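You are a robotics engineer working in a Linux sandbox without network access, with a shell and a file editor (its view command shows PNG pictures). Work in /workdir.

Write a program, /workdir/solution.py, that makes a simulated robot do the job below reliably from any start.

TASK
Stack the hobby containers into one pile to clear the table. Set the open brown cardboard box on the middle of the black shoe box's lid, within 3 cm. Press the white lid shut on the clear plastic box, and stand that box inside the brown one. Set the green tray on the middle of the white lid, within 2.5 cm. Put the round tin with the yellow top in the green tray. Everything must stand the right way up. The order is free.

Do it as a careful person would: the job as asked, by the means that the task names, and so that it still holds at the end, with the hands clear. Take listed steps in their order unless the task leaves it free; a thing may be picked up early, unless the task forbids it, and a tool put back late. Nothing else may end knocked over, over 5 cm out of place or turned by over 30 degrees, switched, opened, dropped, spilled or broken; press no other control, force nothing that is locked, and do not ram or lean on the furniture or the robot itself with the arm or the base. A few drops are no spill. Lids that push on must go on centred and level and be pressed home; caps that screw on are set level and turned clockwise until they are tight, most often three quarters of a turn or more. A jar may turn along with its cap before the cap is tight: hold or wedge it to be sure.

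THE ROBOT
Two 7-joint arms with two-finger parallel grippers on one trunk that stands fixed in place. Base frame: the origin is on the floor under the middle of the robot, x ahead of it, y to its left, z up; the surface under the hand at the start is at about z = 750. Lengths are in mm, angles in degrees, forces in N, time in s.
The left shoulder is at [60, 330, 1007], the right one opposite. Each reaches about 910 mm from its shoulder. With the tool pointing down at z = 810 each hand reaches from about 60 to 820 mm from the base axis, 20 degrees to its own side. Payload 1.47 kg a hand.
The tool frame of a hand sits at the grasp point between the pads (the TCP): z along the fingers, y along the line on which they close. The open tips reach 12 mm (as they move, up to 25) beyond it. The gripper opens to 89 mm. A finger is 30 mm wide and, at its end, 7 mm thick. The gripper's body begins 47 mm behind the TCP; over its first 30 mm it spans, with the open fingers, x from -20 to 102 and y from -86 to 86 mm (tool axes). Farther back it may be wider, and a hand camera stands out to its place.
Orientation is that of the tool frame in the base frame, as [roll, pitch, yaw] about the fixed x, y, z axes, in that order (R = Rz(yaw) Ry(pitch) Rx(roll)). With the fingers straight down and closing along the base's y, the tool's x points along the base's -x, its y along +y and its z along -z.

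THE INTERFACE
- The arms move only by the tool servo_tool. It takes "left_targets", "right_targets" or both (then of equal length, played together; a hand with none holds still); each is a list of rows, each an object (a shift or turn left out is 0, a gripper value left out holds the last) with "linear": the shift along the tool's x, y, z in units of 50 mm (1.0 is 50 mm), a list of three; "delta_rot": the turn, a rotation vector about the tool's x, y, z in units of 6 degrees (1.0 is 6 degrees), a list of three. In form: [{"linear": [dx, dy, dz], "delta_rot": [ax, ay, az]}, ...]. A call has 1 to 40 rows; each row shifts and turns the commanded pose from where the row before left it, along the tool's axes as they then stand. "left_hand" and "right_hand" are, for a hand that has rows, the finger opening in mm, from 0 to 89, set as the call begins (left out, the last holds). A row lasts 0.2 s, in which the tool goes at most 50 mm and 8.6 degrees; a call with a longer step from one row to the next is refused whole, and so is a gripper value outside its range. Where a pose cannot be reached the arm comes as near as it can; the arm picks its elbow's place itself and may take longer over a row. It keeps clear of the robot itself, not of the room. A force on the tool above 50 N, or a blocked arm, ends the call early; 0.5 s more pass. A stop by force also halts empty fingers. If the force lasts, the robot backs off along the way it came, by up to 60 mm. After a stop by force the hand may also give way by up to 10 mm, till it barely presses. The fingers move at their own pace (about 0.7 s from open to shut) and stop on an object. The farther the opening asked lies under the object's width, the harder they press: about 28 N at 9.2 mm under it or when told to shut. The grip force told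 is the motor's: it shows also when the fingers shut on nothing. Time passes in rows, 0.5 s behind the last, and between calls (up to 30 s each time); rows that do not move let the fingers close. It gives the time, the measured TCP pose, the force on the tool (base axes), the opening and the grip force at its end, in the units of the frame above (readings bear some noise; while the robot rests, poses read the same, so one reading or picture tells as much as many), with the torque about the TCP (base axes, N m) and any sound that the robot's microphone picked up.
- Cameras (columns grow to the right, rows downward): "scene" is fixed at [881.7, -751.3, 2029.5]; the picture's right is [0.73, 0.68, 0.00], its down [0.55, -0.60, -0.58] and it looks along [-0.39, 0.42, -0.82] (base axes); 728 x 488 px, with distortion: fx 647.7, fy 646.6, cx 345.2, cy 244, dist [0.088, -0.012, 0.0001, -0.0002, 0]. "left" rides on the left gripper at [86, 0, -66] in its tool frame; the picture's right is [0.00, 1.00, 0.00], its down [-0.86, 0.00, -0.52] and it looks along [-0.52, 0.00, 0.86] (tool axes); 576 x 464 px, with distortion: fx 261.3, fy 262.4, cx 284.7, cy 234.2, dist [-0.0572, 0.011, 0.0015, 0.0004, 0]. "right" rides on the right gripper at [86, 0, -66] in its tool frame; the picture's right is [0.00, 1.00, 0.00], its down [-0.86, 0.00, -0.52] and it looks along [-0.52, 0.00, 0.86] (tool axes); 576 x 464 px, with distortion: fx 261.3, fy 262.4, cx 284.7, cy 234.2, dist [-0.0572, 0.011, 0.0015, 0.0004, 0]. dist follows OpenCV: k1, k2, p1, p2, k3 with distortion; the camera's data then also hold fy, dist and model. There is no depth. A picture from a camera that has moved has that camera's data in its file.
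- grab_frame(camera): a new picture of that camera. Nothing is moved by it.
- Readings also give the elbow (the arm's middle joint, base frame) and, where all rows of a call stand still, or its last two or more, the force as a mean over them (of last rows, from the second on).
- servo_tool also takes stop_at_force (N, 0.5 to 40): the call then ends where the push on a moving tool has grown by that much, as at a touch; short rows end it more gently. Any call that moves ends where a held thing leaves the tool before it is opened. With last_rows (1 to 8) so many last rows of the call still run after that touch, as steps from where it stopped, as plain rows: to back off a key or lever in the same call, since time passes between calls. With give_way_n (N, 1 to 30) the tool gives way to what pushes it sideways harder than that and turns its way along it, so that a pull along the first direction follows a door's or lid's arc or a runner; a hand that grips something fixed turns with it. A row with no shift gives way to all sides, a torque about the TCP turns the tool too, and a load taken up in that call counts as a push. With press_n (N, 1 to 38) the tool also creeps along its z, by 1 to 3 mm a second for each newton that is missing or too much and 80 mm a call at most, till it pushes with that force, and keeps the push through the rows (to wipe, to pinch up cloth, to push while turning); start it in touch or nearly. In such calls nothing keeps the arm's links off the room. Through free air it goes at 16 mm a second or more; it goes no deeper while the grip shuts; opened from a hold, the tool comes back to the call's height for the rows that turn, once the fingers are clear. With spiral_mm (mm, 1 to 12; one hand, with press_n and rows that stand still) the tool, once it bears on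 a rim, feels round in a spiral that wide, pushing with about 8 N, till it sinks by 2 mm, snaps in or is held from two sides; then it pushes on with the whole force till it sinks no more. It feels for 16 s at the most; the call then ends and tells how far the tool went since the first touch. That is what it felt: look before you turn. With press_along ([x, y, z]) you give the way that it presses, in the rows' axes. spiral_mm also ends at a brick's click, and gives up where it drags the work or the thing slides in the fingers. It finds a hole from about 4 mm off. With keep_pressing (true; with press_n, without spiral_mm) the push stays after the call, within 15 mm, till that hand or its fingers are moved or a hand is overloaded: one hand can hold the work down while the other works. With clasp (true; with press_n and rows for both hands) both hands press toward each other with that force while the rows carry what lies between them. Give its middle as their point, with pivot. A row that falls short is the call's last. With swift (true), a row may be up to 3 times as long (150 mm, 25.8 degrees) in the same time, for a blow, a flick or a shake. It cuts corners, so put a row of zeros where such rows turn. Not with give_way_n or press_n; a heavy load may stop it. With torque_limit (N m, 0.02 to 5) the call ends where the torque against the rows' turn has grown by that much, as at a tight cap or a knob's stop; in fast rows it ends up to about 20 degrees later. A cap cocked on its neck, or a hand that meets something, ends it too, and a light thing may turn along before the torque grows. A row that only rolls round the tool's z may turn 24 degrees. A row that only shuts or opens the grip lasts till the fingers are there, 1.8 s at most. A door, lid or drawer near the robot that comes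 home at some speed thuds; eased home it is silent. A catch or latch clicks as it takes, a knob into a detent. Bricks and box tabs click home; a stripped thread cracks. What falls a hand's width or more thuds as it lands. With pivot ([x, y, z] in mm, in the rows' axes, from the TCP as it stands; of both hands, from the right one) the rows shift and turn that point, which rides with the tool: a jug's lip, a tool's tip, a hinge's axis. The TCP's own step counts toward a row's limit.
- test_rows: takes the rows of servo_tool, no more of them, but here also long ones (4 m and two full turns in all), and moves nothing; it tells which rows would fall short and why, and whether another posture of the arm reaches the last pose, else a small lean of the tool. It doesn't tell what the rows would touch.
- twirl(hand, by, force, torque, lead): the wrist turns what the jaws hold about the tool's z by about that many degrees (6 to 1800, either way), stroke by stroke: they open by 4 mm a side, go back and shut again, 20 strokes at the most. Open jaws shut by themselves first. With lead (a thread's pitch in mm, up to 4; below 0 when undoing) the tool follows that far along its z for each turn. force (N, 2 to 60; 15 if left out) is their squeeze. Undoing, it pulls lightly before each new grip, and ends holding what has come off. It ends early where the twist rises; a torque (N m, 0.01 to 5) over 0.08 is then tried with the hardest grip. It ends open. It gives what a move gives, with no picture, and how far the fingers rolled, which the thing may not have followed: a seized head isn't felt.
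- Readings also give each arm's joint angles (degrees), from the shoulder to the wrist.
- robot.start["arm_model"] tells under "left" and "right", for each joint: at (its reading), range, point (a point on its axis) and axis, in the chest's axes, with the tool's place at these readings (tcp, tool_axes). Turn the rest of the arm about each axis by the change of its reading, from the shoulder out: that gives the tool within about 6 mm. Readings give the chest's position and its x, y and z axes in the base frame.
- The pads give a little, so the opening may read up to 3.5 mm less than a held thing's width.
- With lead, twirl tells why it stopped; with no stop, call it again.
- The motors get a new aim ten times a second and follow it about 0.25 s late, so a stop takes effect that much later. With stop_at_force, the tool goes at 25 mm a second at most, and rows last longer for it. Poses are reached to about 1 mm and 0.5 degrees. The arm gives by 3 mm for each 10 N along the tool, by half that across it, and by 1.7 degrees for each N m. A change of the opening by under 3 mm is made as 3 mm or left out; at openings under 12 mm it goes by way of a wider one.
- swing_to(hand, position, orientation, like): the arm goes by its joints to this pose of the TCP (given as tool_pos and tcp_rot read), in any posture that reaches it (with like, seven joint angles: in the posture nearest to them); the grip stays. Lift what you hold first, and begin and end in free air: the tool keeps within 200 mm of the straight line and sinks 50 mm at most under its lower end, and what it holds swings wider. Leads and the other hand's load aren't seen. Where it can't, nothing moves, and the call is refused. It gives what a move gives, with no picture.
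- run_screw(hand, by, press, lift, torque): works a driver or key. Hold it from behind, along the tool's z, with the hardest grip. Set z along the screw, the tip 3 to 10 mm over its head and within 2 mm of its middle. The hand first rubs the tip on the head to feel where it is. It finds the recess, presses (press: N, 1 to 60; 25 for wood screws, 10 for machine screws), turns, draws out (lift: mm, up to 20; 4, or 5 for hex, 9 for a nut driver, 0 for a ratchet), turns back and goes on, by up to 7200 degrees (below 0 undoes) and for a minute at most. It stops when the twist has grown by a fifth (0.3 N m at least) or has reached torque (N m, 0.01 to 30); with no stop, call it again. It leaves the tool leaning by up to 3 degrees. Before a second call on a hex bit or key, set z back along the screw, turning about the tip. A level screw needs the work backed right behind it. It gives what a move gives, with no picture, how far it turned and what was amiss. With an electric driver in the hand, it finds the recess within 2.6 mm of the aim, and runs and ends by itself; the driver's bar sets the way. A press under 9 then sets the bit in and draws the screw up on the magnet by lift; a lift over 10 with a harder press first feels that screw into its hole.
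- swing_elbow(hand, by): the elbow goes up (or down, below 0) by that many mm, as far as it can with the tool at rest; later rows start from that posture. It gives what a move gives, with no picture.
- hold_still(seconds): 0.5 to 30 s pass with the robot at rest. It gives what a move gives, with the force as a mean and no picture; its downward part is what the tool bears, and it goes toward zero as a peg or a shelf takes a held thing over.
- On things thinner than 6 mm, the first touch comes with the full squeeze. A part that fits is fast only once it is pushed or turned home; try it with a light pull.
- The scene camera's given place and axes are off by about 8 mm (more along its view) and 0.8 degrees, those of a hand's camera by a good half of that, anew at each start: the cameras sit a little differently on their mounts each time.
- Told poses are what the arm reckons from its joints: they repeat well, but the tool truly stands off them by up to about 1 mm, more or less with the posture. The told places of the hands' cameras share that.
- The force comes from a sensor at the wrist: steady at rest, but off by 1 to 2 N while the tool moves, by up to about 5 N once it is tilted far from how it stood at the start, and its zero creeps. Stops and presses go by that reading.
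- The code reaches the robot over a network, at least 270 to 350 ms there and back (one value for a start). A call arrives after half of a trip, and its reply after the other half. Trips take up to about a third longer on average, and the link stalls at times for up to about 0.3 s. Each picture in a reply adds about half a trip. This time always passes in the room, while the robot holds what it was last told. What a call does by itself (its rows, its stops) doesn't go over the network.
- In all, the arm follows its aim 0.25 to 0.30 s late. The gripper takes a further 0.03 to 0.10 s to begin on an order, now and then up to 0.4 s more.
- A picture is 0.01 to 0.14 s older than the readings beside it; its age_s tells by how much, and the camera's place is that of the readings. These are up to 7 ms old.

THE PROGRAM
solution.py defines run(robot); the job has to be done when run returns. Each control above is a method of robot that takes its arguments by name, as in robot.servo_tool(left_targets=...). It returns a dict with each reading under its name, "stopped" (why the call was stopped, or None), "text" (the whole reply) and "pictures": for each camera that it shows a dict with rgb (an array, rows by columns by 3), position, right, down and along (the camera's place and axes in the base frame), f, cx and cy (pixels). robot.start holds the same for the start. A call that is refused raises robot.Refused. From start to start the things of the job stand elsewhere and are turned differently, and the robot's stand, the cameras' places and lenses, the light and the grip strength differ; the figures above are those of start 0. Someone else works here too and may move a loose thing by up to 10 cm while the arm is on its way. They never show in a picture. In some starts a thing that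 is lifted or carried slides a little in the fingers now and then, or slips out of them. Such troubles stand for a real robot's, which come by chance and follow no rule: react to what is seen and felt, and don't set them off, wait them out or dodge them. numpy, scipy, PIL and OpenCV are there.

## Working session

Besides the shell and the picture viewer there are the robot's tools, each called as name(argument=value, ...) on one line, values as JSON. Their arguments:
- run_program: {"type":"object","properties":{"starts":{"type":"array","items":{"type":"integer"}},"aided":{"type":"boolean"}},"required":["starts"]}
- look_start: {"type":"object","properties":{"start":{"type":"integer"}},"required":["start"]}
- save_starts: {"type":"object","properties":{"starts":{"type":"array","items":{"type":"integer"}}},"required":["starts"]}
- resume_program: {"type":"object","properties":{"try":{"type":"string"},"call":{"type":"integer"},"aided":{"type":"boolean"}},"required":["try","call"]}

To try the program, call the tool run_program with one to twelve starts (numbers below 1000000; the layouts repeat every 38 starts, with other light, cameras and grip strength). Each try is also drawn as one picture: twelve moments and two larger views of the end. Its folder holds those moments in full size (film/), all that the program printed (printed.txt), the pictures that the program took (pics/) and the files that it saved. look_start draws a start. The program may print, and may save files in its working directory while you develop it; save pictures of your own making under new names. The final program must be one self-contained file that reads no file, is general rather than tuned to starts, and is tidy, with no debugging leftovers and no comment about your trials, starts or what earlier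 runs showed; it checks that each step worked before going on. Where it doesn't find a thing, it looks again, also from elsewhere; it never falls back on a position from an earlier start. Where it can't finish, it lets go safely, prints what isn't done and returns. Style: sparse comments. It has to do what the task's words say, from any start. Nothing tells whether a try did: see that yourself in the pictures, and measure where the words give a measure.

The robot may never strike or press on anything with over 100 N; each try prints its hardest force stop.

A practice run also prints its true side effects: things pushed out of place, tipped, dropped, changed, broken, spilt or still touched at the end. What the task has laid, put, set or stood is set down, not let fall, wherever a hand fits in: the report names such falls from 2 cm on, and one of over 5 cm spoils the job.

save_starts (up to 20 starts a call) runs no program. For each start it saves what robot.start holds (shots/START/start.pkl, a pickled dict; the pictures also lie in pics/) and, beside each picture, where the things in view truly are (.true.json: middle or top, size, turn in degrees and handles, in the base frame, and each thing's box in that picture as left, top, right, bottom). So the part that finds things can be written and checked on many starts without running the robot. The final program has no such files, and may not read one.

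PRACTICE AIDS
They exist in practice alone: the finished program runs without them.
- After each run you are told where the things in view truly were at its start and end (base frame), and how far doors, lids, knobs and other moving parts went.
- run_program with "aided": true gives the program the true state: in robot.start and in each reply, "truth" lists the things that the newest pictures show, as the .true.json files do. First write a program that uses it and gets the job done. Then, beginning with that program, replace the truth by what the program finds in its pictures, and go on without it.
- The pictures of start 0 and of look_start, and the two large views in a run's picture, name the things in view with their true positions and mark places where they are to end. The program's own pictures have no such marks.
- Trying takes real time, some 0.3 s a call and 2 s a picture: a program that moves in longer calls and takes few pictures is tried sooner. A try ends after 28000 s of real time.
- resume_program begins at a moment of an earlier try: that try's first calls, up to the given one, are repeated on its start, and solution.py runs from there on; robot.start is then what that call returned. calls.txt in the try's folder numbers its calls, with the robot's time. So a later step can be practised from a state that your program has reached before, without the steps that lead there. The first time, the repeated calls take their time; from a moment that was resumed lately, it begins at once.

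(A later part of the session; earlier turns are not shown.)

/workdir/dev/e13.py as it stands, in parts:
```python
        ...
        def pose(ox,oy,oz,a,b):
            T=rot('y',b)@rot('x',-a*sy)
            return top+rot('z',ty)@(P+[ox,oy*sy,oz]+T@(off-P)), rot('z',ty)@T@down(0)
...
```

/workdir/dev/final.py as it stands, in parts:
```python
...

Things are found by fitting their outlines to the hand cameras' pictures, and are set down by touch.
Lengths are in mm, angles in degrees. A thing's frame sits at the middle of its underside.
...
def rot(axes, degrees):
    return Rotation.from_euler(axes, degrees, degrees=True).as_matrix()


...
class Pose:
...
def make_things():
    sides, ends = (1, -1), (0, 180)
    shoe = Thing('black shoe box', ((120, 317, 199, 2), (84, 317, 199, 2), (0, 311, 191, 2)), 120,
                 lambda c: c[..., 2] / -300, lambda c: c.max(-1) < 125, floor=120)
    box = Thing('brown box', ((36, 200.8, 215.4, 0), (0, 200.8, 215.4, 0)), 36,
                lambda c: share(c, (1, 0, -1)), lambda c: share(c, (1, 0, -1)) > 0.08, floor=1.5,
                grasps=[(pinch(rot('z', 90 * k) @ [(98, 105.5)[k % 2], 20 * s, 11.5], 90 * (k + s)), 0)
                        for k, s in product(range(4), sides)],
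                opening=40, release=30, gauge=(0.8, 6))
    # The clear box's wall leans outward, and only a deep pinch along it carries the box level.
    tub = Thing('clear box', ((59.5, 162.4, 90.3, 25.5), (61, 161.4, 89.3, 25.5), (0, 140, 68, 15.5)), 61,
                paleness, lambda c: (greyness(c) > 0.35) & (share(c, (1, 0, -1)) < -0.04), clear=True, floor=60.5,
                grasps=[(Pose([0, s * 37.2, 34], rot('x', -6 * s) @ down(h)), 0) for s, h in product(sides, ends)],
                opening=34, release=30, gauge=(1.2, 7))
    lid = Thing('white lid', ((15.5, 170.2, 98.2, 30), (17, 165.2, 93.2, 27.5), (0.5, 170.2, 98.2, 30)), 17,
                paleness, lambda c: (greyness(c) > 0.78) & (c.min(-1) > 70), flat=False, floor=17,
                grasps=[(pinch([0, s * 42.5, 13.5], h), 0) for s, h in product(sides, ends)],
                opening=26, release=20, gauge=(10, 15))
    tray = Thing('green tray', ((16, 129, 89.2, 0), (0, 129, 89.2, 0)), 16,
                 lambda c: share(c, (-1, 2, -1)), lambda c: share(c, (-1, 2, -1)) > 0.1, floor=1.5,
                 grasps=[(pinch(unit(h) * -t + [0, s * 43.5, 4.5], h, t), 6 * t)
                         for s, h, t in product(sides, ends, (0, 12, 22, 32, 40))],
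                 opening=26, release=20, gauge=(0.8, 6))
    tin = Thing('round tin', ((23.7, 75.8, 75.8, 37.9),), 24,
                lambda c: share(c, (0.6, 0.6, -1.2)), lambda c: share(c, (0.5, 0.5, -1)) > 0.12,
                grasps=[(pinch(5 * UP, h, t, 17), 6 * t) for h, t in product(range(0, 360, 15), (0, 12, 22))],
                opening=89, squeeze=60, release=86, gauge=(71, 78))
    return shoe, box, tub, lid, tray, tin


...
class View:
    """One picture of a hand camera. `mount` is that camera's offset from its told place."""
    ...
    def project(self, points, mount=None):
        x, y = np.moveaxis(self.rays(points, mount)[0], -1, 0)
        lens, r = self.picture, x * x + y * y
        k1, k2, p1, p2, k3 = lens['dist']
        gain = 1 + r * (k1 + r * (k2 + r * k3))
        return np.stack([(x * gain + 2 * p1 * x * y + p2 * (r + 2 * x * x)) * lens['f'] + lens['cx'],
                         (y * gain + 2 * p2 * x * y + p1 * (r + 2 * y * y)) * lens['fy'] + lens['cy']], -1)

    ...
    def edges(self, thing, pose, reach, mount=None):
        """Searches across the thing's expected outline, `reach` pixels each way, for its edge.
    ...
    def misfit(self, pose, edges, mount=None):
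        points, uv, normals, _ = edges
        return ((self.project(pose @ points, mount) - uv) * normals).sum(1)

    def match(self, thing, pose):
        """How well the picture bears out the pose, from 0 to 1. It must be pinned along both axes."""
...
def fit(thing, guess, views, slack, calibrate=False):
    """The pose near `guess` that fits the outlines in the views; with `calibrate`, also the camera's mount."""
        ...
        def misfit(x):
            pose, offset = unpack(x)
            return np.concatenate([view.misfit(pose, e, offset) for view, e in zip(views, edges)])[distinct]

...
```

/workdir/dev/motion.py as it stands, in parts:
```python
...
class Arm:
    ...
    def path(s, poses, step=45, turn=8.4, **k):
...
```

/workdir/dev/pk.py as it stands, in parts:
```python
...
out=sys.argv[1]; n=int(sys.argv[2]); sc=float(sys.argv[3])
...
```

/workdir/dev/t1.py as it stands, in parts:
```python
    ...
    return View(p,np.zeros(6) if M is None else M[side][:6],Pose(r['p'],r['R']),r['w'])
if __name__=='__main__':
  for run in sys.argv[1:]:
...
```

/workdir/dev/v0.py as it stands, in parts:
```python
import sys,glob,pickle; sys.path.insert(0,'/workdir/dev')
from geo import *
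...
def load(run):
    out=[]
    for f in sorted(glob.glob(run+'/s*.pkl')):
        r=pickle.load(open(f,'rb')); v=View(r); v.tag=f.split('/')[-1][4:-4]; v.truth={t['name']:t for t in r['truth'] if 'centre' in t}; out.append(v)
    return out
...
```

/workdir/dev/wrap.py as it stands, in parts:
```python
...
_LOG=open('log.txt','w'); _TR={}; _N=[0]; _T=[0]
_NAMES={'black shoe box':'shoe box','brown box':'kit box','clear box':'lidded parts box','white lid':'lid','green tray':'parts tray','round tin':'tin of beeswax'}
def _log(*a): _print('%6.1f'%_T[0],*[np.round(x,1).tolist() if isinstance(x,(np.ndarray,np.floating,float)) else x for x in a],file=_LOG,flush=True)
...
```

```bash
cd /workdir && grep -n "NUDGE" runs/020_start0/log.txt | head; awk 'NR>=95 && NR<=150' runs/020_start0/log.txt | cut -c1-220
```

```text
121: 211.7 NUDGE (0, -1)
 165.5     r 19 {'right_hand': 26.0} [418.0, -191.6, 959.8] [179.5, 2.9, -89.9] F [0.1, -0.3, 0.5] w 26.0  
 165.5 SEE 26 confirm white lid 1.00 [460.0, -180.0, 754.9] y-90.0 t3.4 ERR [0.5, -0.0, 0.4] -0.0 (true t3)
 168.1     r 6  [416.0, -183.7, 812.8] [179.9, 3.2, -90.2] F [-0.1, -0.5, 0.3] w 26.0  
 168.1 SEE 27 confirm white lid 1.00 [460.6, -179.8, 755.0] y-90.0 t3.7 ERR [0.4, 0.6, 0.5] 0.0 (true t3)
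 170.2     r 3  [417.3, -182.8, 802.3] [179.7, 3.5, -90.3] F [-0.1, -0.7, 0.4] w 26.0  
 172.4     r 8 {'stop_at_force': 2} [417.3, -182.8, 793.0] [179.7, 3.5, -90.2] F [-0.4, -0.3, 1.2] w 26.0 row 7 (right hand): the force on the tool changed by as much as  
 174.8     r 4 {'press_n': 3, 'right_hand': 0.0} [417.6, -181.9, 792.9] [179.8, 3.6, -90.2] F [-0.83, -0.81, 3.53] w 12.0  
 174.8 TRACK 28 pick white lid 0.94 [460.7, -179.3, 755.2] y-89.9 t4.0 ERR [-0.1, 0.7, -0.4] 0.1 (true t3)
 177.1     r 4  [417.2, -182.8, 804.5] [179.7, 3.5, -90.3] F [0.1, -0.7, 0.0] w 12.0  
 179.9     r 10  [417.3, -182.7, 1017.4] [179.7, 3.5, -90.3] F [-0.2, -0.6, -0.1] w 12.0  
 183.4     r 13  [382.6, 4.7, 1016.6] [179.7, -0.3, -0.8] F [0.1, -0.5, 0.1] w 12.0  
 183.4 TRACK 29 put white lid 0.88 [383.2, 47.4, 978.4] y-0.4 t1.1 ERR [0.2, -0.7, -0.1] 0.6 (true t1)
 183.4 TRACK 29 put clear box 0.00 NONE
 185.6     r 4  [383.2, 6.0, 994.4] [178.8, -0.2, -0.9] F [0.0, -0.5, 0.0] w 12.0  
 189.2     r 17 {'stop_at_force': 1} [383.0, 6.0, 971.1] [178.8, -0.1, -0.9] F [0.0, -0.3, 0.0] w 12.0 row 14 (right hand): the force on the tool changed by as much as 
 190.9     r 3 {'right_hand': 20.0} [383.2, 6.0, 971.4] [178.8, -0.2, -0.9] F [-0.14, -0.39, 0.14] w 20.0  
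 192.6     r 4  [383.2, 5.8, 1008.4] [178.8, -0.2, -0.9] F [0.0, -0.4, 0.1] w 20.0  
 192.6 LETGO
 193.8     l 2  [342.6, 449.3, 1102.6] [-179.7, 0.4, -0.3] F [-0.45, 0.27, 0.08] w 30.0  
 196.5     r 9  [384.5, 48.4, 1117.2] [179.8, 0.0, 49.3] F [-0.3, -0.4, 0.2] w 20.0  
 196.5 SEE 30 inspect white lid 0.93 [384.3, 49.6, 931.7] y-0.5 t6.3 ERR [0.6, 2.0, 1.1] 0.5 (true t8)
 200.4     r 13  [340.2, -451.1, 1101.9] [179.8, 0.0, -0.1] F [0.1, -0.2, 0.2] w 20.0  
 203.8     l 13 {'left_hand': 0.0} [275.4, 50.8, 994.1] [179.7, 0.4, -90.7] F [-0.5, 0.3, 0.3] w 0.0  
 206.3     l 8 {'stop_at_force': 3} [275.1, 51.0, 953.6] [179.7, 0.5, -90.7] F [-0.6, 0.1, 0.3] w 0.0  
 209.6     l 12 {'stop_at_force': 8} [298.0, 50.1, 953.8] [179.7, 0.4, -90.6] F [-0.6, 0.3, 0.2] w 0.0  
 211.7     l 6  [274.9, 50.8, 993.9] [179.7, 0.4, -90.6] F [-0.5, 0.3, -0.1] w 0.0  
 211.7 NUDGE (0, -1)
 215.2     l 13  [341.8, 449.7, 1102.1] [-179.8, 0.4, -0.1] F [-0.8, 0.1, 0.0] w 0.0  
 218.7     r 13  [384.1, 49.3, 1115.9] [179.9, 0.1, 49.2] F [0.1, -0.4, 0.2] w 20.0  
 218.7 SEE 31 inspect white lid 1.00 [396.2, 50.6, 924.2] y0.4 t2.0 ERR [0.2, -0.7, -0.3] 0.4 (true t0)
 222.8     r 13  [339.5, -450.6, 1101.2] [179.8, -0.1, -0.2] F [0.0, -0.2, -0.2] w 20.0  
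 226.0     l 12 {'left_hand': 0.0} [395.8, 49.5, 997.6] [-179.6, 0.4, 0.2] F [-0.6, 0.5, 0.2] w 0.0  
 227.5     l 3  [396.0, 50.1, 976.8] [-179.6, 0.5, 0.2] F [-0.5, 0.5, 0.1] w 0.0  
 230.2     l 12 {'stop_at_force': 2} [396.2, 50.1, 961.7] [-179.6, 0.4, 0.2] F [-0.4, 0.3, 0.9] w 0.0 row 9 (left hand): the force on the tool changed by as much as w 
 230.2 LEVEL 3.8
 232.7     l 8 {'press_n': 15} [397.4, 49.1, 960.8] [-179.9, 0.0, 0.2] F [-2.9, 2.06, 13.05] w 0.0  
 235.2     l 8 {'press_n': 25} [398.8, 48.0, 958.7] [179.9, -0.3, 0.2] F [-4.29, 3.15, 23.22] w 0.0  ['heard: snap']
 236.8     l 4  [394.2, 52.6, 959.7] [-179.7, 0.6, 0.2] F [0.3, -0.1, 2.9] w 0.0  
 236.8 SAY Trying again: the left arm did not get through.
 238.4     l 3 {'left_hand': 20.0} [393.9, 53.1, 960.4] [-179.7, 0.4, 0.3] F [-0.16, 1.18, 4.09] w 19.6  
 240.5     l 6  [394.4, 52.1, 1028.3] [-179.7, 0.6, 0.2] F [-0.6, 0.7, 0.4] w 20.0  
 243.9     l 12  [337.7, 450.6, 1098.7] [-179.9, -0.1, 0.1] F [-0.5, 0.3, 0.0] w 20.0  
 248.1     r 13  [397.2, 49.1, 1108.2] [179.5, 0.3, 48.2] F [-0.3, -0.1, 0.2] w 20.0  
 248.1 SEE 32 inspect white lid 1.00 [393.5, 43.9, 922.2] y0.4 t1.5 ERR [0.6, -1.3, -0.3] 0.4 (true t0)
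 252.8     r 13  [339.6, -449.8, 1102.0] [179.7, -0.4, -0.2] F [-0.1, 0.0, 0.1] w 20.0  
 256.1     l 12 {'left_hand': 0.0} [392.4, 43.6, 995.8] [-179.7, 0.2, 0.6] F [-0.5, 0.3, 0.2] w 0.0  
 257.6     l 3  [392.7, 44.1, 974.4] [-179.7, 0.2, 0.6] F [-0.5, 0.2, 0.4] w 0.0  
 260.4     l 12 {'stop_at_force': 2} [392.5, 44.1, 959.6] [-179.7, 0.1, 0.6] F [-0.7, 0.7, 1.0] w 0.0 row 10 (left hand): the force on the tool changed by as much as  
 260.4 LEVEL 1.7
 262.8     l 8 {'press_n': 15} [394.2, 43.0, 959.1] [-180.0, -0.3, 0.6] F [-2.9, 2.05, 13.24] w 0.0  
 265.3     l 8 {'press_n': 25} [395.2, 42.1, 958.8] [179.8, -0.5, 0.6] F [-3.72, 3.51, 23.79] w 0.0  
 267.8     l 8 {'press_n': 32} [396.3, 40.8, 958.8] [179.6, -0.6, 0.6] F [-4.21, 3.66, 31.11] w 0.0  
 270.2     l 8 {'press_n': 38} [397.6, 39.7, 958.6] [179.5, -0.8, 0.6] F [-3.72, 3.55, 37.15] w 0.0  
 272.3     l 6 {'press_n': 10} [395.2, 42.3, 959.2] [179.8, -0.4, 0.6] F [1.46, -1.6, 14.66] w 0.0  
 279.1     l 30 {'stop_at_force': 35} [397.1, 40.2, 958.6] [179.5, -0.8, 0.6] F [-4.1, 3.8, 38.9] w 0.0  
 281.4     l 7  [391.3, 46.6, 965.3] [-179.7, 0.1, 0.6] F [-0.4, 0.4, 0.0] w 0.0  
```

```bash
cd /workdir && awk 'NR<95' runs/020_start0/log.txt | cut -c1-200; ls runs/020_start0 | head -80
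```

```text
  10.2     r 12  [480.3, -480.1, 1200.4] [179.9, 0.1, -89.8] F [0.0, 0.0, 0.1] w 88.8  
  10.2 SEE 0 overviews clear box 1.00 [391.1, -473.7, 750.0] y38.8 t0.0 ERR [1.9, -0.7, 0.5] -0.2 (true t0)
  14.1     r 11  [390.7, -473.1, 970.9] [179.9, 0.1, -23.4] F [0.0, 0.0, 0.1] w 88.8  
  14.1 SEE 1 inspect clear box 1.00 [393.0, -473.8, 754.4] y39.1 t0.6 ERR [0.5, 0.9, 4.9] 0.1 (true t0)
  15.8     r 2  [392.5, -473.5, 975.5] [179.9, 0.0, -23.4] F [0.0, 0.0, 0.1] w 88.8  
  15.8 SEE 2 calibrate clear box 1.00 [392.8, -473.6, 754.1] y39.1 t0.5 ERR [0.5, 0.6, 4.6] 0.1 (true t0)
  20.2     r 15  [393.4, -473.8, 975.7] [-180.0, 0.1, -133.3] F [-0.2, 0.1, 0.1] w 88.8  
  20.2 SEE 3 calibrate clear box 1.00 [392.1, -473.5, 754.8] y39.0 t0.5 ERR [0.8, -0.2, 5.3] -0.0 (true t0)
  24.6     r 15  [392.7, -474.0, 1146.8] [-179.8, -0.2, -23.4] F [0.1, 0.0, -0.1] w 88.8  
  24.6 SEE 4 calibrate clear box 1.00 [393.6, -473.3, 750.0] y39.1 t0.0 ERR [-0.3, 0.6, 0.5] 0.1 (true t0)
  29.0     r 15  [394.5, -473.2, 971.5] [-179.7, 0.0, 86.8] F [-0.1, -0.2, 0.0] w 88.8  
  29.0 SEE 5 calibrate clear box 1.00 [393.6, -472.3, 754.6] y39.0 t0.6 ERR [-0.7, 0.1, 5.1] -0.0 (true t0)
  29.0 CAL right [-0.95, -2.6, 3.92, -0.15, 0.07, 0.05] [393.1, -473.2, 750.0] y38.9 t0.0 ERR [0.1, 0.2, 0.5] -0.1 (true t0)
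  33.2     r 14  [341.3, -450.1, 1101.0] [179.9, -0.1, -0.1] F [0.0, -0.2, -0.1] w 88.8  
  36.4     l 12  [480.2, 480.7, 1199.8] [-180.0, 0.0, 90.2] F [0.2, -0.2, -0.4] w 88.8  
  36.4 SEE 6 overviews brown box 0.99 [375.1, 423.8, 739.2] y103.6 t1.9 ERR [-2.0, -6.4, -10.8] 0.6 (true t0)
  38.4     r 2  [341.1, -450.3, 1101.1] [179.9, -0.1, 0.0] F [0.13, -0.15, 0.09] w 88.8  
  41.5     l 11  [374.7, 423.8, 1025.4] [-180.0, -0.1, 16.5] F [0.1, 0.0, 0.1] w 88.8  
  41.5 SEE 7 inspect brown box 0.96 [369.2, 420.5, 741.5] y103.7 t0.7 ERR [-3.3, 0.5, -8.5] 0.7 (true t0)
  43.3     r 2  [341.1, -450.3, 1101.1] [179.9, -0.1, 0.0] F [0.08, -0.17, 0.0] w 88.8  
  44.6     l 2  [369.3, 420.5, 1027.9] [180.0, 0.0, 16.1] F [0.1, -0.1, 0.0] w 88.8  
  44.6 SEE 8 calibrate brown box 0.97 [369.3, 420.2, 741.6] y103.7 t0.9 ERR [-3.5, 0.5, -8.4] 0.7 (true t0)
  46.4     r 2  [341.1, -450.3, 1101.1] [179.9, -0.1, 0.0] F [0.04, -0.11, 0.0] w 88.8  
  50.2     l 15  [369.4, 420.4, 1027.9] [-180.0, 0.1, -93.9] F [-0.2, 0.0, 0.2] w 88.8  
  50.2 SEE 9 calibrate brown box 1.00 [364.0, 427.2, 743.7] y103.7 t0.3 ERR [4.3, 4.1, -6.3] 0.7 (true t0)
  52.0     r 2  [341.1, -450.3, 1101.1] [179.9, -0.1, 0.0] F [0.09, -0.15, 0.05] w 88.8  
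  55.9     l 15  [364.4, 427.2, 1200.3] [179.9, -0.2, 17.8] F [-0.2, 0.1, 0.1] w 88.8  
  55.9 SEE 10 calibrate brown box 0.99 [369.4, 420.7, 742.0] y103.7 t1.7 ERR [-3.0, -0.2, -8.0] 0.7 (true t0)
  57.6     r 2  [341.1, -450.3, 1101.1] [179.9, -0.1, 0.0] F [-0.03, -0.06, 0.08] w 88.8  
  61.3     l 14  [369.6, 421.4, 1028.4] [-179.7, -0.2, 126.0] F [-0.4, 0.1, 0.2] w 88.8  
  61.3 SEE 11 calibrate brown box 1.00 [373.6, 427.7, 742.6] y103.9 t0.9 ERR [2.3, -5.3, -7.4] 0.9 (true t0)
  61.3 CAL left [-4.51, 1.41, -7.19, -0.22, -0.09, 0.05] [369.0, 425.7, 750.0] y103.6 t0.0 ERR [1.6, -0.4, -0.0] 0.6 (true t0)
  61.3 SEE 6 overviews black shoe box 0.97 [391.0, 51.3, 750.0] y0.3 t0.0 ERR [1.0, 1.3, -0.0] 0.3 (true t0)
  63.3     r 2  [341.1, -450.3, 1101.1] [179.9, -0.1, 0.0] F [-0.11, -0.14, 0.04] w 88.8  
  68.6     l 22  [390.3, 51.9, 1187.9] [-179.9, 0.2, -40.0] F [-0.1, -0.1, -0.1] w 88.8  
  68.6 SEE 12 inspect black shoe box 0.76 [389.2, 51.5, 750.0] y0.2 t0.0 ERR [-0.8, 1.5, -0.0] 0.2 (true t0)
  70.7     r 2  [341.1, -450.3, 1101.1] [179.9, -0.1, 0.0] F [-0.18, -0.13, 0.0] w 88.8  
  73.7     l 10  [368.0, 426.7, 1036.2] [179.7, 0.0, 17.3] F [-0.3, 0.0, 0.2] w 88.8  
  73.7 SEE 13 inspect brown box 0.96 [369.2, 425.7, 750.0] y103.6 t0.0 ERR [1.6, -0.6, -0.0] 0.6 (true t0)
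  73.7 PLAN brown box left [-98.0, -20.0, 36.0] head 13.6 tilt 0.0
  75.4     r 2  [341.2, -450.2, 1101.1] [179.9, -0.1, 0.0] F [-0.2, -0.24, 0.01] w 88.8  
  77.1     l 4 {'left_hand': 40.0} [411.3, 335.4, 1036.0] [180.0, 0.0, 13.6] F [-0.3, 0.4, 0.2] w 40.0  
  77.1 SEE 14 confirm brown box 0.94 [369.3, 424.4, 750.0] y103.7 t0.0 ERR [0.4, -0.4, -0.0] 0.7 (true t0)
  80.2     l 9  [411.4, 334.9, 825.8] [180.0, 0.0, 13.6] F [-0.3, 0.0, 0.4] w 40.0  
  80.2 SEE 15 confirm brown box 0.76 [369.1, 425.6, 750.0] y103.6 t0.0 ERR [1.5, -0.5, 0.0] 0.6 (true t0)
  82.4     l 2  [411.5, 336.4, 826.0] [180.0, 0.0, 13.6] F [-0.3, 0.1, 0.3] w 40.0  
  85.5     l 11 {'stop_at_force': 3} [411.4, 336.3, 784.7] [180.0, 0.0, 13.6] F [-0.4, 0.1, 0.3] w 40.0  
  87.3     l 3 {'left_hand': 0.0} [411.3, 336.3, 784.8] [180.0, 0.0, 13.6] F [-0.35, 0.14, 0.49] w 2.0  
  87.3 TRACK 16 pick brown box 0.78 [368.5, 428.6, 749.8] y103.8 t1.1 ERR [0.7, -0.5, -0.2] -0.2 (true t0)
  89.5     l 4  [411.0, 336.2, 797.0] [179.9, 0.0, 13.6] F [-0.2, 0.3, -0.4] w 2.0  
  91.9     l 8  [410.9, 335.8, 946.8] [179.9, 0.0, 13.6] F [-0.3, 0.4, -0.2] w 2.0  
  95.6     l 14  [288.2, 32.3, 946.9] [-178.9, 0.5, -90.1] F [-0.5, 0.4, -0.4] w 2.0  
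  95.6 TRACK 17 put brown box 0.78 [387.6, 53.5, 914.1] y0.3 t0.2 ERR [-0.4, 0.5, 1.1] 0.3 (true t1)
  95.6 TRACK 17 put black shoe box 0.00 NONE
  97.8     l 4  [288.8, 32.1, 923.9] [-178.9, 0.5, -90.0] F [-0.2, 0.2, -0.4] w 2.0  
 100.8     l 17 {'stop_at_force': 2} [288.9, 31.5, 905.4] [-178.9, 0.4, -90.0] F [-0.5, 0.3, 0.5] w 2.0 row 11 (left hand): the force on the tool changed by as much as  
 102.5     l 3 {'left_hand': 30.0} [289.6, 32.2, 905.7] [-179.2, 0.7, -90.0] F [-0.48, 0.15, -0.01] w 30.0  
 104.4     l 5  [288.6, 31.4, 961.9] [-179.2, 0.7, -90.0] F [-0.4, 0.1, -0.2] w 30.0  
 104.4 LETGO
 105.7     r 2  [341.1, -450.3, 1101.1] [179.9, -0.1, 0.0] F [-0.1, -0.4, 0.01] w 88.8  
 108.5     l 10  [390.7, 50.2, 1156.3] [-179.7, 0.4, -40.4] F [-0.6, 0.2, -0.2] w 30.0  
 108.5 SEE 18 inspect brown box 0.84 [387.8, 53.7, 871.0] y-0.1 t2.6 ERR [0.6, 1.8, 1.0] -0.1 (true t0)
 112.5     l 11  [342.5, 449.7, 1102.5] [-179.8, 0.4, -0.2] F [-0.3, 0.2, 0.0] w 30.0  
 114.6     r 6  [394.3, -473.7, 972.0] [179.9, -0.2, -23.2] F [-0.1, -0.3, 0.0] w 88.8  
 114.6 SEE 19 inspect clear box 1.00 [392.9, -473.1, 750.0] y39.0 t0.0 ERR [0.1, 0.1, 0.5] -0.0 (true t0)
 114.6 PLAN clear box right [0.0, 37.2, 34.0] head 39.0 tilt 6.0
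 116.4     l 2  [342.6, 449.4, 1102.6] [-179.7, 0.4, -0.3] F [-0.32, 0.18, 0.05] w 30.0  
 120.1     r 14 {'right_hand': 34.0} [360.9, -431.7, 944.8] [174.0, 0.0, 39.0] F [-0.1, 0.0, -0.1] w 34.1  
 120.1 SEE 20 confirm clear box 1.00 [393.0, -472.9, 750.0] y38.9 t0.0 ERR [-0.0, -0.1, 0.5] -0.1 (true t0)
 122.5     r 5  [366.6, -439.5, 852.9] [174.0, 0.0, 39.0] F [-0.2, -0.2, -0.3] w 34.1  
 122.5 SEE 21 confirm clear box 1.00 [392.4, -472.8, 750.0] y38.9 t0.0 ERR [0.4, -0.5, 0.5] -0.1 (true t0)
 124.3     r 2  [366.6, -439.5, 853.0] [174.0, 0.0, 39.0] F [-0.2, -0.2, -0.3] w 34.1  
 128.6     r 17 {'stop_at_force': 3} [370.6, -444.8, 785.0] [174.1, 0.0, 39.0] F [-0.2, -0.1, -0.3] w 34.1  
 130.4     r 3 {'right_hand': 0.0} [370.9, -445.0, 785.5] [173.9, 0.0, 39.0] F [-0.22, -0.2, 0.42] w 4.8  
 130.4 TRACK 22 pick clear box 0.81 [394.9, -474.8, 749.1] y38.8 t1.3 ERR [-0.1, -0.6, -1.4] -0.2 (true t0)
 132.6     r 4  [371.3, -444.8, 797.8] [174.1, 0.0, 39.0] F [-0.4, -0.3, -1.0] w 4.8  
 135.2     r 9  [370.2, -444.5, 989.2] [174.1, 0.0, 39.0] F [-0.4, -0.3, -1.1] w 4.8  
 139.9     r 19  [390.0, 92.2, 988.1] [173.2, 1.2, 0.3] F [-0.2, -0.1, -1.1] w 4.8  
 139.9 TRACK 23 put clear box 0.68 [390.2, 54.0, 952.1] y1.2 t1.5 ERR [-1.3, 0.8, 0.5] 1.2 (true t2)
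 139.9 TRACK 23 put brown box 0.72 [386.9, 51.7, 871.0] y0.2 t2.6 ERR [-0.3, -0.2, 1.0] 0.2 (true t0)
 142.7     r 7  [388.8, 90.9, 930.2] [171.7, 0.7, -0.5] F [-0.2, -0.2, -1.1] w 4.8  
 146.0     r 17 {'stop_at_force': 2} [388.9, 90.5, 907.9] [171.7, 0.6, -0.4] F [-0.6, 0.0, -0.3] w 4.8 row 13 (right hand): the force on the tool changed by as much as 
 147.9     r 3 {'right_hand': 30.0} [389.0, 90.5, 907.9] [171.7, 0.6, -0.5] F [-0.31, -0.17, -0.2] w 30.0  
 150.2     r 7  [389.9, 101.8, 988.3] [171.7, 0.6, -0.5] F [-0.3, -0.2, -0.3] w 30.0  
 150.2 LETGO
 151.4     l 2  [342.6, 449.4, 1102.6] [-179.7, 0.4, -0.3] F [-0.34, -0.01, 0.15] w 30.0  
 154.1     r 9  [387.5, 52.0, 1093.7] [-179.9, 0.2, 49.6] F [-0.1, -0.1, 0.0] w 30.0  
 154.1 SEE 24 inspect clear box 0.98 [388.2, 52.5, 872.5] y-0.8 t0.0 ERR [-0.2, 0.5, 1.0] 0.2 (true t0)
 154.1 SEE 0 overviews white lid 0.99 [459.3, -180.4, 761.6] y90.2 t1.0 ERR [0.2, -0.7, 7.1] 0.2 (true t3)
 156.4     l 2  [342.6, 449.4, 1102.6] [-179.7, 0.4, -0.3] F [-0.43, 0.07, 0.07] w 30.0  
 159.1     r 9  [458.4, -180.6, 945.9] [-180.0, 0.1, 20.4] F [-0.2, -0.2, 0.2] w 30.0  
 159.1 SEE 25 inspect white lid 1.00 [459.8, -180.3, 754.5] y90.1 t3.2 ERR [0.8, -0.1, 0.0] 0.1 (true t3)
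 159.1 PLAN white lid right [0.0, -42.5, 38.0] head -89.9 tilt 0.0
 160.9     l 2  [342.6, 449.4, 1102.6] [-179.7, 0.4, -0.3] F [-0.38, 0.22, 0.14] w 30.0  
calls.txt
film
film.png
log.txt
pics
printed.txt
s000_overviews.pkl
s001_inspect.pkl
s002_calibrate.pkl
s003_calibrate.pkl
s004_calibrate.pkl
s005_calibrate.pkl
s006_overviews.pkl
s007_inspect.pkl
s008_calibrate.pkl
s009_calibrate.pkl
s010_calibrate.pkl
s011_calibrate.pkl
s012_inspect.pkl
s013_inspect.pkl
s014_confirm.pkl
s015_confirm.pkl
s016_pick.pkl
s017_put.pkl
s018_inspect.pkl
s019_inspect.pkl
s020_confirm.pkl
s021_confirm.pkl
s022_pick.pkl
s023_put.pkl
s024_inspect.pkl
s025_inspect.pkl
s026_confirm.pkl
s027_confirm.pkl
s028_pick.pkl
s029_put.pkl
s030_inspect.pkl
s031_inspect.pkl
s032_inspect.pkl
s033_inspect.pkl
s034_inspect.pkl
s035_inspect.pkl
s036_inspect.pkl
solution.py
```

```bash
cd /workdir && python - <<'E'
import pickle,glob
for f in sorted(glob.glob('runs/020_start0/s0*.pkl'))[18:]:
    d=pickle.load(open(f,'rb'))
    t={x['name']:x for x in d['truth']}
    print(f[-18:], *[(n[:6],[round(v,1) for v in t[n]['centre']],t[n]['yaw'],t[n]['tilt']) for n in ('shoe box','kit box','lidded parts box','lid') if n in t])
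E
```

```text
0/s018_inspect.pkl ('shoe b', [390.0, 50.0, 808.0], 0.0, 0) ('kit bo', [388.0, 52.0, 888.0], 0.0, 0) ('lidded', [393.0, -473.0, 780.0], -141.0, 0) ('lid', [460.0, -180.0, 763.0], -90.0, 3)
0/s019_inspect.pkl ('shoe b', [390.0, 50.0, 808.0], 0.0, 0) ('kit bo', [388.0, 52.0, 888.0], 0.0, 0) ('lidded', [393.0, -473.0, 780.0], -141.0, 0) ('lid', [460.0, -180.0, 763.0], -90.0, 3)
0/s020_confirm.pkl ('shoe b', [390.0, 50.0, 808.0], 0.0, 0) ('kit bo', [388.0, 52.0, 888.0], 0.0, 0) ('lidded', [393.0, -473.0, 780.0], -141.0, 0) ('lid', [460.0, -180.0, 763.0], -90.0, 3)
0/s021_confirm.pkl ('shoe b', [390.0, 50.0, 808.0], 0.0, 0) ('kit bo', [388.0, 52.0, 888.0], 0.0, 0) ('lidded', [393.0, -473.0, 780.0], -141.0, 0) ('lid', [460.0, -180.0, 763.0], -90.0, 3)
art0/s022_pick.pkl ('shoe b', [390.0, 50.0, 808.0], 0.0, 0) ('kit bo', [388.0, 52.0, 888.0], 0.0, 0) ('lidded', [395.0, -476.0, 781.0], -141.0, 0) ('lid', [460.0, -180.0, 763.0], -90.0, 3)
tart0/s023_put.pkl ('shoe b', [390.0, 50.0, 808.0], 0.0, 0) ('kit bo', [388.0, 52.0, 888.0], 0.0, 0) ('lidded', [389.0, 54.0, 982.0], -180.0, 2) ('lid', [460.0, -180.0, 763.0], -90.0, 3)
0/s024_inspect.pkl ('shoe b', [390.0, 50.0, 808.0], 0.0, 0) ('kit bo', [388.0, 52.0, 888.0], 0.0, 0) ('lidded', [388.0, 53.0, 902.0], 179.0, 0) ('lid', [460.0, -180.0, 763.0], -90.0, 3)
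0/s025_inspect.pkl ('shoe b', [390.0, 50.0, 808.0], 0.0, 0) ('kit bo', [388.0, 52.0, 888.0], 0.0, 0) ('lidded', [388.0, 53.0, 902.0], 179.0, 0) ('lid', [460.0, -180.0, 763.0], -90.0, 3)
0/s026_confirm.pkl ('shoe b', [390.0, 50.0, 808.0], 0.0, 0) ('kit bo', [388.0, 52.0, 888.0], 0.0, 0) ('lidded', [388.0, 53.0, 902.0], 179.0, 0) ('lid', [460.0, -180.0, 763.0], -90.0, 3)
0/s027_confirm.pkl ('shoe b', [390.0, 50.0, 808.0], 0.0, 0) ('kit bo', [388.0, 52.0, 888.0], 0.0, 0) ('lidded', [388.0, 53.0, 902.0], 179.0, 0) ('lid', [460.0, -180.0, 763.0], -90.0, 3)
art0/s028_pick.pkl ('shoe b', [390.0, 50.0, 808.0], 0.0, 0) ('kit bo', [388.0, 52.0, 888.0], 0.0, 0) ('lidded', [388.0, 53.0, 902.0], 179.0, 0) ('lid', [460.0, -180.0, 764.0], -90.0, 3)
tart0/s029_put.pkl ('shoe b', [390.0, 50.0, 808.0], 0.0, 0) ('kit bo', [388.0, 52.0, 888.0], 0.0, 0) ('lidded', [388.0, 53.0, 902.0], 179.0, 0) ('lid', [383.0, 48.0, 987.0], -1.0, 1)
0/s030_inspect.pkl ('shoe b', [390.0, 50.0, 808.0], 0.0, 0) ('kit bo', [388.0, 52.0, 888.0], 0.0, 0) ('lidded', [388.0, 53.0, 902.0], 179.0, 0) ('lid', [383.0, 47.0, 939.0], -1.0, 8)
0/s031_inspect.pkl ('shoe b', [390.0, 50.0, 808.0], 0.0, 0) ('kit bo', [388.0, 52.0, 888.0], 0.0, 0) ('lidded', [396.0, 51.0, 902.0], -180.0, 0) ('lid', [396.0, 51.0, 933.0], 0.0, 0)
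0/s032_inspect.pkl ('shoe b', [390.0, 50.0, 808.0], 0.0, 0) ('kit bo', [389.0, 51.0, 887.0], 0.0, 0) ('lidded', [393.0, 45.0, 902.0], -179.0, 0) ('lid', [393.0, 45.0, 931.0], 0.0, 0)
0/s033_inspect.pkl ('shoe b', [390.0, 49.0, 808.0], 0.0, 0) ('kit bo', [392.0, 49.0, 887.0], 0.0, 0) ('lidded', [393.0, 46.0, 902.0], -179.0, 0) ('lid', [393.0, 46.0, 931.0], 0.0, 0)
0/s034_inspect.pkl ('shoe b', [391.0, 49.0, 808.0], 0.0, 0) ('kit bo', [394.0, 47.0, 887.0], 0.0, 0) ('lidded', [392.0, 48.0, 902.0], -179.0, 0) ('lid', [392.0, 48.0, 931.0], 1.0, 0)
0/s035_inspect.pkl ('shoe b', [391.0, 49.0, 808.0], 0.0, 0) ('kit bo', [397.0, 44.0, 887.0], 0.0, 0) ('lidded', [390.0, 50.0, 902.0], -179.0, 0) ('lid', [390.0, 50.0, 931.0], 1.0, 0)
0/s036_inspect.pkl ('shoe b', [391.0, 49.0, 808.0], 0.0, 0) ('kit bo', [400.0, 42.0, 887.0], 0.0, 0) ('lidded', [388.0, 52.0, 902.0], -179.0, 0) ('lid', [388.0, 52.0, 931.0], 1.0, 0)
```

```bash
cd /workdir && cat dev/pk.py; cat > dev/ov.py <<'E'
"""overlay: python dev/ov.py out.png pkl name [truth|fit]"""
import sys,pickle
sys.path.insert(0,'/workdir/dev')
import numpy as np,cv2
import final as F
NAMES={'black shoe box':'shoe box','brown box':'kit box','clear box':'lidded parts box','white lid':'lid','green tray':'parts tray','round tin':'tin of beeswax'}
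TH=dict(zip(('shoe','box','tub','lid','tray','tin'),F.make_things()))
def load(f):
    d=pickle.load(open(f,'rb')); pic=list(d['pictures'].values())[0]
    return F.View(pic,d['mount'],F.Pose(d['p'],d['R']),d['w']),{t['name']:t for t in d['truth']}
def truepose(th,tr):
    t=tr[NAMES[th.name]]; c=np.array(t['centre'],float); c[2]-=t['size'][2]/2
    if th.name=='black shoe box': c[2]=750
    return F.Pose(c,F.rot('z',t['yaw']))
def draw(v,th,pose,S=2,im=None):
    if im is None:
        im=cv2.resize(v.picture['rgb'][...,::-1],None,fx=S,fy=S,interpolation=cv2.INTER_CUBIC).copy()
        m=cv2.resize(v.free,None,fx=S,fy=S,interpolation=cv2.INTER_NEAREST)==0
        im[m]=(im[m]*0.6).astype(np.uint8)
    e=v.edges(th,pose,4); mis=v.misfit(pose,e); uv=v.project(pose@e[0])
    for p,q,d,m in zip(uv,e[1],e[3],mis):
        cv2.circle(im,tuple(((p+.5)*S).astype(int).tolist()),1,(0,255,0) if d and abs(m)<1.5 else (0,0,255),-1)
        if d and abs(m)>=1.5: cv2.circle(im,tuple(((q+.5)*S).astype(int).tolist()),1,(0,255,255),-1)
    return im
if __name__=='__main__':
    ims=[]
    for a in sys.argv[2:]:
        f,n=a.split(':')[:2]; v,tr=load(f); th=TH[n]; p=truepose(th,tr)
        sl=getattr(F,a.split(':')[2]) if a.count(':')>1 else None
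        if sl: p=F.fit(th,p,[v],sl)
        print(f,n,p.p.round(1),round(p.yaw,1),round(p.tilt,1),round(v.match(th,p),2))
        ims.append(draw(v,th,p,1.5 if len(sys.argv)>3 else 2))
    while len(ims)>1 and len(ims)%2: ims.append(ims[0]*0)
    cv2.imwrite(sys.argv[1],ims[0] if len(ims)==1 else np.vstack([np.hstack(ims[i:i+2]) for i in range(0,len(ims),2)]))
E
R=runs/020_start0; python dev/ov.py dev/m.png $R/s018_inspect.pkl:box:FLAT $R/s012_inspect.pkl:shoe:FLAT $R/s015_confirm.pkl:box:FLAT $R/s031_inspect.pkl:lid:LEVEL
```

```text
import sys,cv2,numpy as np,pickle
out=sys.argv[1]; n=int(sys.argv[2]); sc=float(sys.argv[3])
ims=[]
for f in sys.argv[4:]:
    r=pickle.load(open(f,'rb')); im=list(r['pictures'].values())[0]['rgb'][:,:,::-1]
    im=cv2.resize(im,None,fx=sc,fy=sc,interpolation=cv2.INTER_CUBIC if sc>1 else cv2.INTER_AREA)
    cv2.putText(im,f.split('/')[-1][:-4],(5,18),0,0.55,(0,0,255),2)
    ims.append(im)
H=max(i.shape[0] for i in ims);W=max(i.shape[1] for i in ims)
ims=[np.pad(i,((0,H-i.shape[0]),(0,W-i.shape[1]),(0,0))) for i in ims]
while len(ims)%n: ims.append(ims[0]*0)
cv2.imwrite(out,np.vstack([np.hstack(ims[i:i+n]) for i in range(0,len(ims),n)]))
runs/020_start0/s018_inspect.pkl box [388.9  53.8 870. ] 0.1 0.0 0.68
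runs/020_start0/s012_inspect.pkl shoe [389.2  51.5 750. ] 0.2 0.0 0.76
runs/020_start0/s015_confirm.pkl box [369.1 425.6 750. ] 103.6 0.0 0.76
runs/020_start0/s031_inspect.pkl lid [396.1  50.5 923.7] 0.3 0.0 1.0
```

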